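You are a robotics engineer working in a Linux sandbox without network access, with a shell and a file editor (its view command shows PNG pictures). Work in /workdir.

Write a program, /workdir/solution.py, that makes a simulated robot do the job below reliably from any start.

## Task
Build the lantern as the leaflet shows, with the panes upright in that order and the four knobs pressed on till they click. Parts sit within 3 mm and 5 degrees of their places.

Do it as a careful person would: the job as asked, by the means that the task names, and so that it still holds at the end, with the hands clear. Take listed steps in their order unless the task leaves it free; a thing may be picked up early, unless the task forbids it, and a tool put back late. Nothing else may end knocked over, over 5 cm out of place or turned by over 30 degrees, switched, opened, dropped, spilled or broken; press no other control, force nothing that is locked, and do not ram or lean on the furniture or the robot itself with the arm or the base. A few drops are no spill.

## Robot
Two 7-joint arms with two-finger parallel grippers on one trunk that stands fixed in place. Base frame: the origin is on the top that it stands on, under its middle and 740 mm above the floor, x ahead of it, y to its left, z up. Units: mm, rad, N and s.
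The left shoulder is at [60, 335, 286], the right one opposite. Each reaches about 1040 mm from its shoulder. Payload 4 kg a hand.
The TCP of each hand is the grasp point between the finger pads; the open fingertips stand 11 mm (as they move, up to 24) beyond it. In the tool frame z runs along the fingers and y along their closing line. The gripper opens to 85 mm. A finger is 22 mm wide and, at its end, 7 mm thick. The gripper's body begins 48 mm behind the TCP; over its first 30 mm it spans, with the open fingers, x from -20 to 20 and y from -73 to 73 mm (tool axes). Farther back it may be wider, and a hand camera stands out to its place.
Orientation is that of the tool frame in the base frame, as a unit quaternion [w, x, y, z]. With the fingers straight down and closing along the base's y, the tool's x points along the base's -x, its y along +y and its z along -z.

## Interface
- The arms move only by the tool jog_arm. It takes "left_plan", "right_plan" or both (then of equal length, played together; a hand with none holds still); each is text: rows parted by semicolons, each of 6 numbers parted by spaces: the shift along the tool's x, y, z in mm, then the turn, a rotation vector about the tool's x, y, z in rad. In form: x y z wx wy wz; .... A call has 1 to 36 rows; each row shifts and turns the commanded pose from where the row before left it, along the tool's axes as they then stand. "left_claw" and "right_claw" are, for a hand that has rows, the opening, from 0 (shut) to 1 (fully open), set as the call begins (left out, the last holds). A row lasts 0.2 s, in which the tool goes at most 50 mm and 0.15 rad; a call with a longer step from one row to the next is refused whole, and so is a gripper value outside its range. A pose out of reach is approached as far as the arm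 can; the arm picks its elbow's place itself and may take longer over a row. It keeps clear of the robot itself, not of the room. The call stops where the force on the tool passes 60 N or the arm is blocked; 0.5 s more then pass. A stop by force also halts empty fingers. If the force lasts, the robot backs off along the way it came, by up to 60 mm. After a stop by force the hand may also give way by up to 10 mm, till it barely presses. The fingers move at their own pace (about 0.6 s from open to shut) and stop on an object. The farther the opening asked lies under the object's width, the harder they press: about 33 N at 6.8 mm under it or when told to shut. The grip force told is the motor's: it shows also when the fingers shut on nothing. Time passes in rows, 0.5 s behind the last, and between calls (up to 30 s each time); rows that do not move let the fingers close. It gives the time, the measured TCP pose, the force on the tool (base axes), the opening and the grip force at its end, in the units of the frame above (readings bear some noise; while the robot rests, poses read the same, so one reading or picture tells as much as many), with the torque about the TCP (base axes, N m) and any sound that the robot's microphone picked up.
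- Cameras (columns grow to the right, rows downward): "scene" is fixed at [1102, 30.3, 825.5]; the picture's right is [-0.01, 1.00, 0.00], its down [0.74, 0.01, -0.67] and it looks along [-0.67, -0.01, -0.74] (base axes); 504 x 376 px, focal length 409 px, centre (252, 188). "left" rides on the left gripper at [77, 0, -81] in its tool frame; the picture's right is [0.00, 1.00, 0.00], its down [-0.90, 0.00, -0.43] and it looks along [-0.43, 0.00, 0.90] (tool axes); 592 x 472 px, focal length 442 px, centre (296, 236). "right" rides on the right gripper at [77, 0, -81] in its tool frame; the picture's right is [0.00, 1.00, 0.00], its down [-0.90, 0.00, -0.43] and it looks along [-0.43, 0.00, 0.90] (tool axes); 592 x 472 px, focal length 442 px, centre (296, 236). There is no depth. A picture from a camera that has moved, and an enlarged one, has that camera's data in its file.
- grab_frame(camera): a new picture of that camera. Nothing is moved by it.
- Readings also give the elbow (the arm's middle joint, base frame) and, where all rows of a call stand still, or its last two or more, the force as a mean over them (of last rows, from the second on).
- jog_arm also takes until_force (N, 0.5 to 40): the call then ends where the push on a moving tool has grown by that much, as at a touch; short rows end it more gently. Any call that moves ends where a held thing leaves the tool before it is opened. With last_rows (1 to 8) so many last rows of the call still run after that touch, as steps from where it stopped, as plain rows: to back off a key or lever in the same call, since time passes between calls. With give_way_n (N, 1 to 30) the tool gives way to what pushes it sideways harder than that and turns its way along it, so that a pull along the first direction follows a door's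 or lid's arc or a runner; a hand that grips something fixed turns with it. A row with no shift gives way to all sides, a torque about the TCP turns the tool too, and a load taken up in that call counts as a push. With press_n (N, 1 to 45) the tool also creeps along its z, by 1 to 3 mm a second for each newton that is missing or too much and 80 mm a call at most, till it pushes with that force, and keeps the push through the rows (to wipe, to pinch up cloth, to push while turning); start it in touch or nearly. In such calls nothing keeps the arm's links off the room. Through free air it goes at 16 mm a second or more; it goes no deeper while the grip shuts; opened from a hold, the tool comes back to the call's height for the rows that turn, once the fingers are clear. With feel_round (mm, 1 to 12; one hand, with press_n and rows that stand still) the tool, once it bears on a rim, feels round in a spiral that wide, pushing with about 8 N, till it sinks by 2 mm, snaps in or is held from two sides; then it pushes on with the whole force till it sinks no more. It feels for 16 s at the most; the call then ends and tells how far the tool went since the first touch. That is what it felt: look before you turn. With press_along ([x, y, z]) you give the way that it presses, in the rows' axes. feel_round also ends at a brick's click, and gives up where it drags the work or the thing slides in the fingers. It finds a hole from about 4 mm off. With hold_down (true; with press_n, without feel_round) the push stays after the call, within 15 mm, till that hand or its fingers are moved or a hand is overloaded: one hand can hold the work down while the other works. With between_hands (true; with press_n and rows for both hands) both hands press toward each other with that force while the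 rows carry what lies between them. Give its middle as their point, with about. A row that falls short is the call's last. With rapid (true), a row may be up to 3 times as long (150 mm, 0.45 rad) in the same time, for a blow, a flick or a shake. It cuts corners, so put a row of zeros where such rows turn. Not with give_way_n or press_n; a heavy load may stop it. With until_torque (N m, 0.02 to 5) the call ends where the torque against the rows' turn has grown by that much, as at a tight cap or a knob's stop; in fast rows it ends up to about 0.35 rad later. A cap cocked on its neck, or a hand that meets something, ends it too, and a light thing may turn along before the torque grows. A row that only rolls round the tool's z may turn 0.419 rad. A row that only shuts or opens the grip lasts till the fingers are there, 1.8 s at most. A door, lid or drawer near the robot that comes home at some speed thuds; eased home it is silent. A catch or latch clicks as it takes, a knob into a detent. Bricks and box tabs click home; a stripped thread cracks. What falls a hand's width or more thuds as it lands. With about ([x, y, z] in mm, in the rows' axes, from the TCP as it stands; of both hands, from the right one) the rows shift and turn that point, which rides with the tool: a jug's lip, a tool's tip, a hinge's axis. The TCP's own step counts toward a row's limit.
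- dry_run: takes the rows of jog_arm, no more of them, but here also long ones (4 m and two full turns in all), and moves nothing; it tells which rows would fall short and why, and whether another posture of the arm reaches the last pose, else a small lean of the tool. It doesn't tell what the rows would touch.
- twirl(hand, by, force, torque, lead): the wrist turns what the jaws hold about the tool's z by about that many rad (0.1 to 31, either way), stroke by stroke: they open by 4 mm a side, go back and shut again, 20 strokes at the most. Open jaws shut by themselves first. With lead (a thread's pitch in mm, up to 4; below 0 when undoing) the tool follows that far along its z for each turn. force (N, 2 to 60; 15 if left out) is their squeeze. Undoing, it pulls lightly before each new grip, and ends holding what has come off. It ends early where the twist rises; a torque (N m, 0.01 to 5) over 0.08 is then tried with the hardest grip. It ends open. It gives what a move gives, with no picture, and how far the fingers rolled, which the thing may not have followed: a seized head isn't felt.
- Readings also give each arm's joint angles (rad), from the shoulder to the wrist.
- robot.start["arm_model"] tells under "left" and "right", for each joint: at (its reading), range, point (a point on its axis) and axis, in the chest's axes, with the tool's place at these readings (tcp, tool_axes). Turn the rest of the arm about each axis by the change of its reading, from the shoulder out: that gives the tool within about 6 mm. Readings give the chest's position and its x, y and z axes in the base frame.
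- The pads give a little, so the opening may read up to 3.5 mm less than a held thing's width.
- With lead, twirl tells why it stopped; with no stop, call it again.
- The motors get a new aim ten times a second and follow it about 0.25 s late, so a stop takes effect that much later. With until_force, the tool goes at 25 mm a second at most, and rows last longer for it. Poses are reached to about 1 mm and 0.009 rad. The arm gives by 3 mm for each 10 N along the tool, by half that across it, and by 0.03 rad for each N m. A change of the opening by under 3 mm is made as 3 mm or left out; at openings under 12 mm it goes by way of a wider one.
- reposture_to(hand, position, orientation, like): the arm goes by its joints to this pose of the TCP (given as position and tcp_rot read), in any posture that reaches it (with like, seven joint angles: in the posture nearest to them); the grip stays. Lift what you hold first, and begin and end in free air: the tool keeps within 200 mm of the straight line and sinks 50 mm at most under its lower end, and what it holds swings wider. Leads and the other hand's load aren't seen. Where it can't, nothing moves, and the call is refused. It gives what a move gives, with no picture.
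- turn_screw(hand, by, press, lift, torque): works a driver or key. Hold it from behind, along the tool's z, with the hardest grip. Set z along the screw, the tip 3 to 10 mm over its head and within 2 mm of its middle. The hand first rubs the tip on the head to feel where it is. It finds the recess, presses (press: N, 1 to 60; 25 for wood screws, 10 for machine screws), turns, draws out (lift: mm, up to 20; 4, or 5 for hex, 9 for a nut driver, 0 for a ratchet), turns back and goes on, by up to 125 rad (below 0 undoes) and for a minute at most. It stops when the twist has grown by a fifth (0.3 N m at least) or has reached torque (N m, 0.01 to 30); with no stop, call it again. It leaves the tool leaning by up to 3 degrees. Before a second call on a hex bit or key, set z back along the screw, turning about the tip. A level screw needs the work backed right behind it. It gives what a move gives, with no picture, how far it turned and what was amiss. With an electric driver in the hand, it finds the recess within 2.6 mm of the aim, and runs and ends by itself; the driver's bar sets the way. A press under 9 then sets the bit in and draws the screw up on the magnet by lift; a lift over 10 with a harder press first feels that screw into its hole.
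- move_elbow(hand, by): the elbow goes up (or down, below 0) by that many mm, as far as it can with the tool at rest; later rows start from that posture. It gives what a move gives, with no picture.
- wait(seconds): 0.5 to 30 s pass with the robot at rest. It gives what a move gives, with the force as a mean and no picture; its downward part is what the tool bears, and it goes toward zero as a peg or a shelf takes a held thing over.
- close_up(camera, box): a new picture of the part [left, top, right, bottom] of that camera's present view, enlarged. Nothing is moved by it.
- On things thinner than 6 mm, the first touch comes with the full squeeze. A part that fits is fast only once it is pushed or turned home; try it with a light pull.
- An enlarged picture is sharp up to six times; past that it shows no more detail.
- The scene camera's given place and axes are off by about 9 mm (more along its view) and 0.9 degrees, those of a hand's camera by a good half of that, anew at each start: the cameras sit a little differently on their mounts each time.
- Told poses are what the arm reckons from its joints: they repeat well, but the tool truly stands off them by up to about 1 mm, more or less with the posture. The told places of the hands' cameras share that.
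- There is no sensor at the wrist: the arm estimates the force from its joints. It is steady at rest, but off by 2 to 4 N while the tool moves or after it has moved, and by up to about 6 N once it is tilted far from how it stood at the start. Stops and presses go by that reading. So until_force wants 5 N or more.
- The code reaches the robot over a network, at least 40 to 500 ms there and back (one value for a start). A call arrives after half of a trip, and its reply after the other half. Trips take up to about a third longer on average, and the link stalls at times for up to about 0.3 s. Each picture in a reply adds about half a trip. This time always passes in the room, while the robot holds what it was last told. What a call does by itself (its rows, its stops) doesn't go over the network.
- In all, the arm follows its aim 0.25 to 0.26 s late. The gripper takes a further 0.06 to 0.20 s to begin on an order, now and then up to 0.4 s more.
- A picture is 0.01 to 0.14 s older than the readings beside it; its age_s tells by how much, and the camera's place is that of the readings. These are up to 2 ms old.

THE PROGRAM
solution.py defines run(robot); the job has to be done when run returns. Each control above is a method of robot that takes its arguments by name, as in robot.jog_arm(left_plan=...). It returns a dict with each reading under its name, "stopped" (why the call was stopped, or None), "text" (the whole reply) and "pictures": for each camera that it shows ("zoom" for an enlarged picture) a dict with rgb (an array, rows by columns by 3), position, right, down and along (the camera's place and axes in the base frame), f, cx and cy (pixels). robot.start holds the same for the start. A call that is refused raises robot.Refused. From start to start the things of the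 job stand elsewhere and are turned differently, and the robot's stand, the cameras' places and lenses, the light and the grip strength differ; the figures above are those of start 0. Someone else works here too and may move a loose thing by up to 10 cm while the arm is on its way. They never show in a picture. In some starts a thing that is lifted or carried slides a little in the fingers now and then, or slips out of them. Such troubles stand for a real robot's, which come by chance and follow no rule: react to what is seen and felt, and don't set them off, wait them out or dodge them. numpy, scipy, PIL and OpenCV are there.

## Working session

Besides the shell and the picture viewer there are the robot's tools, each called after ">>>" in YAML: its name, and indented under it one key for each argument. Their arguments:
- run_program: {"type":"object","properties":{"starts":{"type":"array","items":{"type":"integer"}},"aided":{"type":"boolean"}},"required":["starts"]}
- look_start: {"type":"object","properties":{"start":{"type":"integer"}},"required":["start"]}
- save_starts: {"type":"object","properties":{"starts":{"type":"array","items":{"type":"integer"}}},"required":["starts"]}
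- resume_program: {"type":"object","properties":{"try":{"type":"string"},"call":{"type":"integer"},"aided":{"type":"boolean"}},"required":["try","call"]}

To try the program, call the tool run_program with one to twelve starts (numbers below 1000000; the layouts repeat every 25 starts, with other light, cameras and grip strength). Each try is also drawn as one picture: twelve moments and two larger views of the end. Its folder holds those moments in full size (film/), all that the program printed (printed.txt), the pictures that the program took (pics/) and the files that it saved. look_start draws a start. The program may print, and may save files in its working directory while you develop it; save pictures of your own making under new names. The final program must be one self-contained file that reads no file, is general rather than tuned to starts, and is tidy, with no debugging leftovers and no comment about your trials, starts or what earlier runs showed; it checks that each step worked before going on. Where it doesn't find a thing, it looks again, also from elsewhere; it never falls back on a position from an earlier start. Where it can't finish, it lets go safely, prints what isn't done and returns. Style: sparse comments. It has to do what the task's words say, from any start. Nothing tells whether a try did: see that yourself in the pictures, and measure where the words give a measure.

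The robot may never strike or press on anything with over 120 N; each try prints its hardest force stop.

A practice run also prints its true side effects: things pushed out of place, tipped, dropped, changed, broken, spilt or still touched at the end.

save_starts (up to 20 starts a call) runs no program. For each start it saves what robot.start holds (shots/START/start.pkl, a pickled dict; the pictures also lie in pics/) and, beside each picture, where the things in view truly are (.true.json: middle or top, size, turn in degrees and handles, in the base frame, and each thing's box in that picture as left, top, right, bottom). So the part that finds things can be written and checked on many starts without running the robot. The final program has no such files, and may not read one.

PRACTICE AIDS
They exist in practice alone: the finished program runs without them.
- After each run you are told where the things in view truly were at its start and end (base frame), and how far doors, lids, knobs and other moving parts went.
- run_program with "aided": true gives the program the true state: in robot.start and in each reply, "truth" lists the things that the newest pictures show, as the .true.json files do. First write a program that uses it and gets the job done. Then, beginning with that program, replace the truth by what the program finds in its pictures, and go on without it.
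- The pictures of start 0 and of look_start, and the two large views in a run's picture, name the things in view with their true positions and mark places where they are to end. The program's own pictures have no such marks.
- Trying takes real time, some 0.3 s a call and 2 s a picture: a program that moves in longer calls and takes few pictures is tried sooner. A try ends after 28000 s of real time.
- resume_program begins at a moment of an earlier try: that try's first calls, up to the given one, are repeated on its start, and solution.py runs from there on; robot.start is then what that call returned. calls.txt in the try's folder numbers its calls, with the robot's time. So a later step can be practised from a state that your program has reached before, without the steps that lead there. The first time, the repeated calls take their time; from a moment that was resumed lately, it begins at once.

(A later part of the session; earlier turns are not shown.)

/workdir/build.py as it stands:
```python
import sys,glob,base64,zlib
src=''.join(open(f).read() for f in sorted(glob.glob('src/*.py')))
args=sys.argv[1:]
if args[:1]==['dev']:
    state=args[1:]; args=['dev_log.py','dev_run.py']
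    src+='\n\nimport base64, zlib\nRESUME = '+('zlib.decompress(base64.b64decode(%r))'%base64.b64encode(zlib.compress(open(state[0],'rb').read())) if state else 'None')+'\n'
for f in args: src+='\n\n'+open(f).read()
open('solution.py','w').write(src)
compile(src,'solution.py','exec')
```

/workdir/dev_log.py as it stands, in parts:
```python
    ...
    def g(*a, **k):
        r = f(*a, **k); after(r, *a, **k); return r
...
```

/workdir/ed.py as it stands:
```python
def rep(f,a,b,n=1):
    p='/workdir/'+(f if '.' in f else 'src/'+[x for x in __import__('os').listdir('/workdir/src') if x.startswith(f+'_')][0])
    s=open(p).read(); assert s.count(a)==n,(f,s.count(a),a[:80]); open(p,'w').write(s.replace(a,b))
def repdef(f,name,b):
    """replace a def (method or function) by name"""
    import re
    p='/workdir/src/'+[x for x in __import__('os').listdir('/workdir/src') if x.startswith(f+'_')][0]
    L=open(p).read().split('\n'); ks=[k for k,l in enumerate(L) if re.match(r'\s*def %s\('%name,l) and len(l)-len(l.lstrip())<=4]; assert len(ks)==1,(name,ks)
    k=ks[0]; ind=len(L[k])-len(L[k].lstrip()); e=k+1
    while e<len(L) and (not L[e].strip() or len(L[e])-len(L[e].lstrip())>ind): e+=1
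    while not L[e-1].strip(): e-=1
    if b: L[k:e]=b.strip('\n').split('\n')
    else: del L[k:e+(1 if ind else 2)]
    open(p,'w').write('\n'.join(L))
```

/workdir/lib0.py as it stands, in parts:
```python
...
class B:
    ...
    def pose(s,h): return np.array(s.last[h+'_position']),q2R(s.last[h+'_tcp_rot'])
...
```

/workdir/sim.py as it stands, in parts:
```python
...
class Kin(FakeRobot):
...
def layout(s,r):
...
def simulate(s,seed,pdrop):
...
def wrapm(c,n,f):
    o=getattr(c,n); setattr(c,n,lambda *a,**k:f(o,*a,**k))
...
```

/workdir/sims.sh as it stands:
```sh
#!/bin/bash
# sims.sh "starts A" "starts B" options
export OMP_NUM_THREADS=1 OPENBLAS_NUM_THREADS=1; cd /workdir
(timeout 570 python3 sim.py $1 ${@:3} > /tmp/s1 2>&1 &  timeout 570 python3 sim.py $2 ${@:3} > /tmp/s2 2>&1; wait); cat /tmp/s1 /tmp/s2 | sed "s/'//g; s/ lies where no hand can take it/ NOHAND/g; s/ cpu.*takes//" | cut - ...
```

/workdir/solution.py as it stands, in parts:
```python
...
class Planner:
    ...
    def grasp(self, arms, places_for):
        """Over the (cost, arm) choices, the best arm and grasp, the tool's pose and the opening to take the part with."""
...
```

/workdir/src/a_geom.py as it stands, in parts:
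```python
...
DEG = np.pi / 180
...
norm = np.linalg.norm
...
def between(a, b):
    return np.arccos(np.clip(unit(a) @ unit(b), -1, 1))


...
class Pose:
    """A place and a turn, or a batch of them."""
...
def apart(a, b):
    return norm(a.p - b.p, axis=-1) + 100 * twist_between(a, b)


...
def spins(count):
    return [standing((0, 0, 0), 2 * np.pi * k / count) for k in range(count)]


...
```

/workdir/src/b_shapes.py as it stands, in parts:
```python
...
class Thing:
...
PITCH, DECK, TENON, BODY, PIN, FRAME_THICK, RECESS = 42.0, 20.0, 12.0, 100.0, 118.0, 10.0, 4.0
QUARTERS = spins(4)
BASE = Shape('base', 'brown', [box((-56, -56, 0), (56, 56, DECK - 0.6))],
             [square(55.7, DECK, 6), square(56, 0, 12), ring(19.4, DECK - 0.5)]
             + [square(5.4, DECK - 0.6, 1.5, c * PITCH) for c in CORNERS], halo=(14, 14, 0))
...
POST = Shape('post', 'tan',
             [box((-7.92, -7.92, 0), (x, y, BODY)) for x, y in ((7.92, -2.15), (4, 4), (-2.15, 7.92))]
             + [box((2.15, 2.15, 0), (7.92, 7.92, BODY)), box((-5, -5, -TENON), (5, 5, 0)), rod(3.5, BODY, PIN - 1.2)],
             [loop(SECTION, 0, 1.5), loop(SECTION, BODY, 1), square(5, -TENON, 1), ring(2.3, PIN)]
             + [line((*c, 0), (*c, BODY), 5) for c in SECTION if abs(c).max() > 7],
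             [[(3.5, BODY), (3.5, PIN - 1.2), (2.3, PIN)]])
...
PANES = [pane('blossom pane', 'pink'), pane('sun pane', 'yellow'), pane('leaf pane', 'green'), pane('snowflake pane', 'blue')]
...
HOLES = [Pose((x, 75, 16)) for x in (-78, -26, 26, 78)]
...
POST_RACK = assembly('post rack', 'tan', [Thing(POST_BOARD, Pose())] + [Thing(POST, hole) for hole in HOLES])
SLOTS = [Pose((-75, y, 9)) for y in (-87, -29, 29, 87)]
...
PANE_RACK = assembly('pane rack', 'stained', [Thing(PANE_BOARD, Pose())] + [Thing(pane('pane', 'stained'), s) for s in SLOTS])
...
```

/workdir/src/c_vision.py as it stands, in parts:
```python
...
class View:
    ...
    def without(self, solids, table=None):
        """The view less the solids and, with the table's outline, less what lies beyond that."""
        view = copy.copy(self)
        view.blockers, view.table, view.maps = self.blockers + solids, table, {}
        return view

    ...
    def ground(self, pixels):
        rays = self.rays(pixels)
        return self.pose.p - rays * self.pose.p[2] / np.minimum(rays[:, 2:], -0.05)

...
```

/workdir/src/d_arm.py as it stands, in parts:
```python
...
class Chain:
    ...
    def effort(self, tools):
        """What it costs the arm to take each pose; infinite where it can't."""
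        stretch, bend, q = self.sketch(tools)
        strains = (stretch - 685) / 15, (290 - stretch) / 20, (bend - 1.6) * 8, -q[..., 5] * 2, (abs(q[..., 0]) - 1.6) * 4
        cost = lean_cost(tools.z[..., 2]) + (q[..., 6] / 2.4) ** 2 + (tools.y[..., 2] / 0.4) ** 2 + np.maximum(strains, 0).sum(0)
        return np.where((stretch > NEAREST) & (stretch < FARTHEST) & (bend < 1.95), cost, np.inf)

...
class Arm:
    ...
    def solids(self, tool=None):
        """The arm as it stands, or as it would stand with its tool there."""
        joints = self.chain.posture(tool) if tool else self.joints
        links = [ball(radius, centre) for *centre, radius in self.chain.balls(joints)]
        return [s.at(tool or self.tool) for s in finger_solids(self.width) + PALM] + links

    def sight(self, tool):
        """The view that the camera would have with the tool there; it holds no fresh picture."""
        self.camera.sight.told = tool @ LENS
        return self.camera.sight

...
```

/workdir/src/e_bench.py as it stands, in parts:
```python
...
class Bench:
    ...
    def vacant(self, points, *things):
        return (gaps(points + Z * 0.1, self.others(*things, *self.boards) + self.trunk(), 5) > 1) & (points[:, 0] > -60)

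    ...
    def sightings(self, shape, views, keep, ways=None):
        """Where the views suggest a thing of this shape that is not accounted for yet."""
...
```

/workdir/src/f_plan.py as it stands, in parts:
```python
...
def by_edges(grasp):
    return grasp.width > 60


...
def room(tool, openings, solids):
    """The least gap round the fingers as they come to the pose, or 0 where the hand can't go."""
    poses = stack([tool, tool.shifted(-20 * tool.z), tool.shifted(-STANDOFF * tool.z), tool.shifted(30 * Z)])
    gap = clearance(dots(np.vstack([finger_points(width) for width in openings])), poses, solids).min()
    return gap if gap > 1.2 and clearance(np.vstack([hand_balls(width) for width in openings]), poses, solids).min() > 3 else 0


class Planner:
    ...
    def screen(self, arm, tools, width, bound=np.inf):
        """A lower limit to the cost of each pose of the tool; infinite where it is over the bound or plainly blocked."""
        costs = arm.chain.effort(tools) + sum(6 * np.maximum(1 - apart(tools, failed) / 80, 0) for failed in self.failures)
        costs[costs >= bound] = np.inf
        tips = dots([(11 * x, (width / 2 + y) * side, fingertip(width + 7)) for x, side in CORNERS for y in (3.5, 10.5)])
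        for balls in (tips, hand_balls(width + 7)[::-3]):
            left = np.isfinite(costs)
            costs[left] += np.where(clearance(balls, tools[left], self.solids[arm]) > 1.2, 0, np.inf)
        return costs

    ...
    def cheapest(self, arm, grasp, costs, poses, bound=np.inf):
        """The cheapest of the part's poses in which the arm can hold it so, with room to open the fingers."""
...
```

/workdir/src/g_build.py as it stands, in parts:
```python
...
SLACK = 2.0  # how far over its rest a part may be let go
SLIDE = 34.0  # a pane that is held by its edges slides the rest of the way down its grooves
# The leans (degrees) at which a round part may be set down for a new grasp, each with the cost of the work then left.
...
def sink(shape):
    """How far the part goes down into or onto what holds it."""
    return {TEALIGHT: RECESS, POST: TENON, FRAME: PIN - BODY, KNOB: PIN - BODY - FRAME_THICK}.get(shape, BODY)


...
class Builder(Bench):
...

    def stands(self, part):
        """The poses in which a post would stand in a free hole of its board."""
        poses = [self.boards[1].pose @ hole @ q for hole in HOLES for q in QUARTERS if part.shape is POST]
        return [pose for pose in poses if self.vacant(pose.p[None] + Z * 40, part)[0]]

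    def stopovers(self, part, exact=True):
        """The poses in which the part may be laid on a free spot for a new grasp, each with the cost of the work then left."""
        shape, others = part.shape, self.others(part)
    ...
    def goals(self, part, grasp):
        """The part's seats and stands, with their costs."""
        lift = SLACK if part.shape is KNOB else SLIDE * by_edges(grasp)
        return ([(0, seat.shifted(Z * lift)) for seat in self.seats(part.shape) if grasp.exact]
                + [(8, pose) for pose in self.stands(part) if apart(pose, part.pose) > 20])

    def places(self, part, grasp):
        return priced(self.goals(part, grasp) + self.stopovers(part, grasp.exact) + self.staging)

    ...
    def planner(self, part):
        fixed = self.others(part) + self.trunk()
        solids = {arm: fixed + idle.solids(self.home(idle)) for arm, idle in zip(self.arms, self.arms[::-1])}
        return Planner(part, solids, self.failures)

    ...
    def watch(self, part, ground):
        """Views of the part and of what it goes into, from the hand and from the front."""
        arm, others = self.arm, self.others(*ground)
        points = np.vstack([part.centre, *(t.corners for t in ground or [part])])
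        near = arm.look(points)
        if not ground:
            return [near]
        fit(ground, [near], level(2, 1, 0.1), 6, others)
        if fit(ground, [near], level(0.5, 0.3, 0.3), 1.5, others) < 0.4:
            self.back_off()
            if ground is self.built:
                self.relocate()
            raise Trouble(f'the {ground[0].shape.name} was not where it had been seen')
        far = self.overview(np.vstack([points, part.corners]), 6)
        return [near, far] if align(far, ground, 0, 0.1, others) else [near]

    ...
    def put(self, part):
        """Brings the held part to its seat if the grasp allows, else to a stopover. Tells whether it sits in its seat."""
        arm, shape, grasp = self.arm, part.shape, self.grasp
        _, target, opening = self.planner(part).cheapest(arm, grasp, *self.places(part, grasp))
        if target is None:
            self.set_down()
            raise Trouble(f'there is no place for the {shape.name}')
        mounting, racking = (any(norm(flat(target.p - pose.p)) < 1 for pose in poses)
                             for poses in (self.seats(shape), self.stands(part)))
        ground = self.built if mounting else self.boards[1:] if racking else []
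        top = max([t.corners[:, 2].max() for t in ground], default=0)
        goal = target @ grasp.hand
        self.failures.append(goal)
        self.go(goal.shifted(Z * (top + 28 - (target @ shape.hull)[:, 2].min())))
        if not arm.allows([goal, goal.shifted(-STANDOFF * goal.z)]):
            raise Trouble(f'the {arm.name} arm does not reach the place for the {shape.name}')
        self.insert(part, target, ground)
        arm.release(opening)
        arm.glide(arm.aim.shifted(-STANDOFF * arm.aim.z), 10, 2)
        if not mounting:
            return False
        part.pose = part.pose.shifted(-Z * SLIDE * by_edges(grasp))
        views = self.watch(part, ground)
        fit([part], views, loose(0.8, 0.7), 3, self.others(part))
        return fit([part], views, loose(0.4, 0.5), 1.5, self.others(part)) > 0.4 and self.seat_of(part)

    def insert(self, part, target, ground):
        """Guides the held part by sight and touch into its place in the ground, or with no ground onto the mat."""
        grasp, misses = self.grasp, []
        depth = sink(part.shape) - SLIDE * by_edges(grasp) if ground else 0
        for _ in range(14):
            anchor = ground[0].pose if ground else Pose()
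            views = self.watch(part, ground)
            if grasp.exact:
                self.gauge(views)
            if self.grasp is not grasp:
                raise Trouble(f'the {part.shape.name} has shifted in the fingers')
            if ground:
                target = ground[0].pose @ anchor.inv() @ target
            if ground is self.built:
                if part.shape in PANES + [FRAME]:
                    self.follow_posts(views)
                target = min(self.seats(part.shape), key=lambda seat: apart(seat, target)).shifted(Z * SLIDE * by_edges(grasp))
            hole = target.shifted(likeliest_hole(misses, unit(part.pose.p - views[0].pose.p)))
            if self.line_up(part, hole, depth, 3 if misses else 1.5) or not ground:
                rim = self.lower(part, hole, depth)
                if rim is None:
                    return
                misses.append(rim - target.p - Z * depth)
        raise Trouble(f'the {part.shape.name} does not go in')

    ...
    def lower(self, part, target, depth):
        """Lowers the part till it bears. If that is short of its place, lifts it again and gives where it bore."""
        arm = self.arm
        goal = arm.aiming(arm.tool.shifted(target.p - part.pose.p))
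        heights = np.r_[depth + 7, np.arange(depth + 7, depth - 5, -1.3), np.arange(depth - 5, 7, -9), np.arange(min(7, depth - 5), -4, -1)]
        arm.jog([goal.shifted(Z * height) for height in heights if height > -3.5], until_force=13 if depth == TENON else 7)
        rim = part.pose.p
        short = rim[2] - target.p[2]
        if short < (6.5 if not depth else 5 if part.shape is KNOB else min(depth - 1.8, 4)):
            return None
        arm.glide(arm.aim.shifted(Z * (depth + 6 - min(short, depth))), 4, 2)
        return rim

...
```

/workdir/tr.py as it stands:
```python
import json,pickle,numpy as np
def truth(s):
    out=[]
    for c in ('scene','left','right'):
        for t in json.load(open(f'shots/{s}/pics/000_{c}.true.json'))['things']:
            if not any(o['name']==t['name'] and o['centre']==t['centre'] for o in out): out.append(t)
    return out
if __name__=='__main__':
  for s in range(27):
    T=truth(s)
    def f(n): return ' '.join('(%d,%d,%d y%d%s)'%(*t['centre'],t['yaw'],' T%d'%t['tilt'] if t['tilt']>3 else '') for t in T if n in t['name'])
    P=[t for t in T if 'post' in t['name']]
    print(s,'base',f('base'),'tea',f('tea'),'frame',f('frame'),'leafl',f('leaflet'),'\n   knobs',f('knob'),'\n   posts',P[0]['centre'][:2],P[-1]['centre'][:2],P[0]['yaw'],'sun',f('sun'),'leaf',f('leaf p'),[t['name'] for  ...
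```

```bash
cd /workdir && cat > t.py <<'EOF'
import sys; S=sys.argv[1]; sys.argv=sys.argv[:1]
from sim import *
import sim
def sd(o,b):
    part=b.arm.load; g=b.grasp; P=b.planner(part); costs,poses=b.places(part,g); T=poses@g.hand
    print('hand',g.hand.p,'planned',LAST[0].grasp.hand.p,round(between(g.hand.z,-Z)/DEG),'cost',LAST[0].cost,b.staging and b.staging[0][0],'n',len(costs),'eff',np.isfinite(b.arm.chain.effort(T)).sum(),'screen',np.isfinite(P.screen(b.arm,T,75)).sum())
    c=P.cheapest(b.arm,LAST[0].grasp,costs,poses); print('with planned',c.cost,c.pose and (c.pose.p,room(c.pose@g.hand,(75,85),P.solids[b.arm]),room(c.pose@LAST[0].grasp.hand,(75,85),P.solids[b.arm])))
    raise SystemExit
LAST=[0]
wrapm(Builder,'plan',lambda o,b,p:(LAST.__setitem__(0,o(b,p)),LAST[0])[1])
wrapm(Builder,'set_down',sd)
simulate(int(S),0,.35)
EOF
export OMP_NUM_THREADS=1; for s in 20 19 2 0; do timeout 100 python3 t.py $s; done; timeout 60 python3 sim.py 10 drop=0.35 v | tail -8 | cut -c1-200
```

```text
hand [ 0.   14.5  91.94] planned [ 0.   19.32 92.77] 45 cost 13.180128588831185 17.525891046381062 n 21 eff 13 screen 10
with planned 2.142883948729888 (array([ 474.93, -164.1 ,   54.  ]), 0, np.float64(3.505825809297696))
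hand [ 0.   14.5  91.94] planned [ 0.   19.32 92.77] 45 cost 11.06067599843242 17.06070374876402 n 21 eff 14 screen 7
with planned 1.8469773945961614 (array([ 556.49, -161.18,   54.  ]), 0, np.float64(3.505825809297725))
hand [ 0.   14.5  91.94] planned [ 0.   19.32 92.77] 45 cost 16.391964150519165 17.30405850518791 n 39 eff 22 screen 11
with planned 2.2809159161917774 (array([ 504.07, -195.42,   54.  ]), 0, np.float64(3.5058258092977432))
hand [ 0.   14.5  91.94] planned [ 0.   19.32 92.77] 45 cost 11.02754691004079 17.027520861459173 n 39 eff 22 screen 11
with planned 1.9814090555622061 (array([428.73,  64.08,  54.  ]), 0, np.float64(3.505825809297726))
    right arm does not reach place for sun pane
    right arm does not reach place for sun pane
    right arm does not reach place for sun pane
    right arm does not reach place for sun pane
    right arm does not reach place for sun pane
    right arm does not reach place for sun pane
    right arm does not reach place for sun pane
10 FAIL at 7: the right arm does not reach the place for the sun pane t669 cpu26 maxplan2.9 takes 16 {'post stop': 3, 'NOSTAGE': 2, 'sun pane stop': 1, 'right arm does not reach place for sun pane': 1
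```

```bash
cd /workdir && python3 - <<'EOF'
from ed import *
rep('g', "SLIDE = 34.0", "SLIDE = 38.0")
rep('f', """        costs = arm.chain.effort(tools) + sum(6 * np.maximum(1 - apart(tools, failed) / 80, 0) for failed in self.failures)
""", """        failed = sum(np.maximum(1 - apart(tools, pose) / 80, 0) for pose in self.failures)
        costs = arm.chain.effort(tools) + 3 * failed * (failed + 1)
""")
repdef('g', 'stands', '''
    def stands(self, part):
        """The poses in which a post or a pane would stand in a free place of its board."""
        places, turns = (HOLES, QUARTERS) if part.shape is POST else (SLOTS * (part.shape in PANES), spins(2))
        poses = [self.boards[part.shape is POST].pose @ place @ spin for place in places for spin in turns]
        return [pose for pose in poses if self.vacant(pose.p + Z * 20 + np.outer(range(-4, 5), pose.y), part).all()]
''')
rep('g', "+ [(8, pose) for pose in self.stands(part)", "+ [(8 if part.shape is POST else 12, pose) for pose in self.stands(part)")
rep('g', "self.boards[1:] if racking", "[self.boards[shape is POST]] if racking")
rep('g', """        depth = sink(part.shape) - SLIDE * by_edges(grasp) if ground else 0
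""", """        if ground is self.built:
            depth = sink(part.shape) - SLIDE * by_edges(grasp)
        else:
            depth = ground[0].corners[:, 2].max() - (target @ part.shape.hull)[:, 2].min() if ground else 0
""")
rep('g', "until_force=13 if depth == TENON else 7)", "until_force=13 if depth and part.shape is POST else 7)")
EOF
./sims.sh "10 11 12 13 1 6 7 0 2" "3 19 20 8 21 24 5" drop=0.35
```

```text
10 ok t1160 29 {post stop: 3, sun pane stop: 1, snowflake pane stop: 1, str1.4: 1, knob stop: 2}
11 ok t1267 31 {post stop: 1, sun pane stop: 1, str1.4: 2, knob stop: 7, noway: 2, str0.6: 1, left arm found no free way: 1}
12 ok t857 21 {noway: 1, str0.6: 1, post stop: 1, str1.4: 1}
13 ok t988 22 {sun pane stop: 1}
1 ok t800 20 {post stop: 1, knob stop: 1}
6 ok t920 20 {post stop: 1}
7 ok t1051 23 {post stop: 3, str1.4: 1, noway: 2, str0.6: 2}
0 ok t795 18 {snowflake pane stop: 1, knob stop: 1}
2 ok t823 20 {knob stop: 2}
3 FAIL at 14: the knob NOHAND t1390 40 {noway: 10, str0.6: 9, str1.4: 3, sun pane stop: 1, drag: 1, leaf pane NOHAND: 1, leaf pane stop: 1, left arm found no free way: 1, NODRAG: 16, knob NOHAND: 17}
19 ok t1017 24 {post stop: 1, str1.4: 2, snowflake pane stop: 1, knob stop: 4}
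20 ok t1429 36 {post stop: 1, blossom pane stop: 1, sun pane stop: 1, noway: 7, str0.6: 3, leaf pane stop: 2, right arm found no free way: 2, knob stop: 8}
8 ok t1179 27 {post stop: 1, str1.4: 3, drag: 1, blossom pane NOHAND: 1, there is no place for blossom pane: 1, knob stop: 6}
21 ok t961 22 {post stop: 1, drag: 1, blossom pane NOHAND: 1, blossom pane stop: 1, snowflake pane stop: 1, str1.4: 1}
24 ok t977 25 {noway: 12, str0.6: 6, right arm found no free way: 6, knob stop: 3}
5 ok t1163 25 {str1.4: 2, post stop: 1, noway: 2, str0.6: 2, sun pane stop: 1, knob stop: 3}
```

```bash
cd /workdir; export OMP_NUM_THREADS=1 OPENBLAS_NUM_THREADS=1; (timeout 200 python3 sim.py 3 drop=0.35 v > /tmp/s1 2>&1 &  (timeout 100 python3 sim.py 20 drop=0.35 v > /tmp/s2 2>&1;  timeout 100 python3 sim.py 24 drop=0.35 v > /tmp/s3 2>&1); wait); grep -B3 -m1 NODRAG /tmp/s1 | sed 's/  */ /g' | cut -c1-160; echo; grep "plan knob" /tmp/s2 | sed 's/  */ /g' | cut -c1-130; echo; grep -B2 -A3 -m1 "noway" /tmp/s3 | sed 's/  */ /g' | cut -c1-160
```

```text
 drop knob
 plan knob c[ 221. -210. 26.7] yaw95.0 lean0.0 right tilt 15 True [-3.88 0. 27.49] 33.4 cost 0.8 [] 0.7s
 put True knob c[370.7 11.2 140.7] yaw-135.0 lean0.0 [558.54 0.82 205.79 0.01 0.26 -0.04]
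 NODRAG [0. 0. 0.] knob c[321.1 54.5 9.4] yaw-49.5 lean86.0

 plan knob c[ 316.3 -300.9 26.7] yaw164.1 lean0.0 right tilt 8 True [-1.96 0. 27.87] 33.4 cost 0.2 [] 1.0s
 plan knob c[ 253. -213. 26.7] yaw-150.4 lean0.0 right tilt 15 True [-3.88 0. 27.49] 33.4 cost 0.8 [] 0.9s
 plan knob c[ 270. -261. 26.7] yaw48.8 lean0.0 right tilt 15 True [-3.88 0. 27.49] 33.4 cost 0.8 [] 0.9s
 plan knob c[ 316.5 -289.1 25.4] yaw-24.4 lean86.0 right tilt 52 True [17.39 0. 23.19] 33.4 cost 6.2 [] 0.8s
 plan knob c[ 96. -216. 11.3] yaw5.0 lean148.0 right tilt 98 True [-18.92 0. 3.45] 33.4 cost 21.3 [] 1.1s
 plan knob c[ 96. -216. 11.3] yaw5.0 lean148.0 right tilt 98 True [-18.92 0. 3.45] 33.4 cost 27.3 [] 3.9s
 plan knob c[ 96. -216. 11.3] yaw5.0 lean148.0 right tilt 172 True [-4.59 0. -5.76] 33.4 cost 31.7 [] 4.0s
 plan knob c[ 480. -320. 11.4] yaw-30.0 lean150.0 right tilt 150 True [12.17 0. -3.07] 33.4 cost 26.8 [] 2.6s
 plan knob c[ 480. -320. 9.4] yaw120.0 lean86.0 right tilt 98 True [-17.85 0. 10.65] 33.4 cost 12.6 [] 1.2s
 plan knob c[ 560. -100. 9.4] yaw-150.0 lean86.0 right tilt 105 True [19.32 0. 7.82] 33.4 cost 15.2 [] 2.3s
 plan knob c[ 480. -320. 9.4] yaw150.0 lean86.0 right tilt 82 True [-20.16 0. 13.13] 33.4 cost 14.2 [] 1.1s
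 plan knob c[ 560. -320. 9.4] yaw-180.0 lean86.0 right tilt 82 True [17.85 0. 15.35] 33.4 cost 14.8 [] 1.1s
 plan knob c[ 560. -100. 9.4] yaw-180.0 lean86.0 right tilt 82 True [-17.85 0. 15.35] 33.4 cost 13.4 [] 1.2s
 plan knob c[ 560. -100. 9.4] yaw-180.0 lean86.0 right tilt 112 True [-19.43 0. 7.66] 33.4 cost 17.4 [] 1.0s
 plan knob c[ 560. -100. 9.4] yaw150.0 lean86.0 right tilt 52 True [-17.39 0. 23.19] 33.4 cost 6.3 [] 0.9s

 put True knob c[ 531.8 -202.6 140.7] yaw147.0 lean0.0 [635.16 0.03 201.12 0.3 0.43 -0.61]
 plan knob c[ 81. -204. 11.5] yaw-17.5 lean152.0 right tilt 105 True [-17.51 0. 1.06] 33.4 cost 18.5 [] 0.5s
 noway right [290.86 1.17 98.13 -0.08 0.34 -2.91] [344.36 2.25 61.82 -0.29 0.78 -2.68]
 str0.6 [ 0.36 1.44 -1.84 2.3 0.95 1.77 1.8 ]
 noway right [450. -0.5 400. 0. 0. 0. ] [344.36 2.25 61.82 -0.29 0.78 -2.68]
 right arm found no free way
```

```bash
cd /workdir && cat > tv.py <<'EOF'
# survey sightings on all saved shots
import sys; A=sys.argv[1:]; sys.argv=sys.argv[:1]
from sim import *
import os
S=sorted(int(x) for x in os.listdir('shots'))[int(A[0])::2]; bad=[]
for s in S:
    b=Builder(Kin(s)); pic=b.scene.sight.without([x for a in b.arms for x in a.solids()])
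    try: W=layout(s%25,np.random.default_rng(0))
    except Exception: continue
    for shape,t in ((BASE,W[0]),(None,W[1]),(PANE_RACK,W[2]),(POST_RACK,W[3])):
        if shape:
            e=[round(norm(x.pose@shape.inside.mean(0)-t.pose@shape.inside.mean(0))) for x in b.sightings(shape,[pic],2,[Pose()])]
            if not e or e[0]>45: bad.append((s,shape.name,e))
        b.things.append(Thing(shape or t.shape,t.pose))
print(len(S),bad)
EOF
export OMP_NUM_THREADS=1 OPENBLAS_NUM_THREADS=1; python3 tv.py 0 & python3 tv.py 1; wait; python3 build.py dev
```

```text
28 []
29 [(64, 'post rack', [46, 85])]
```

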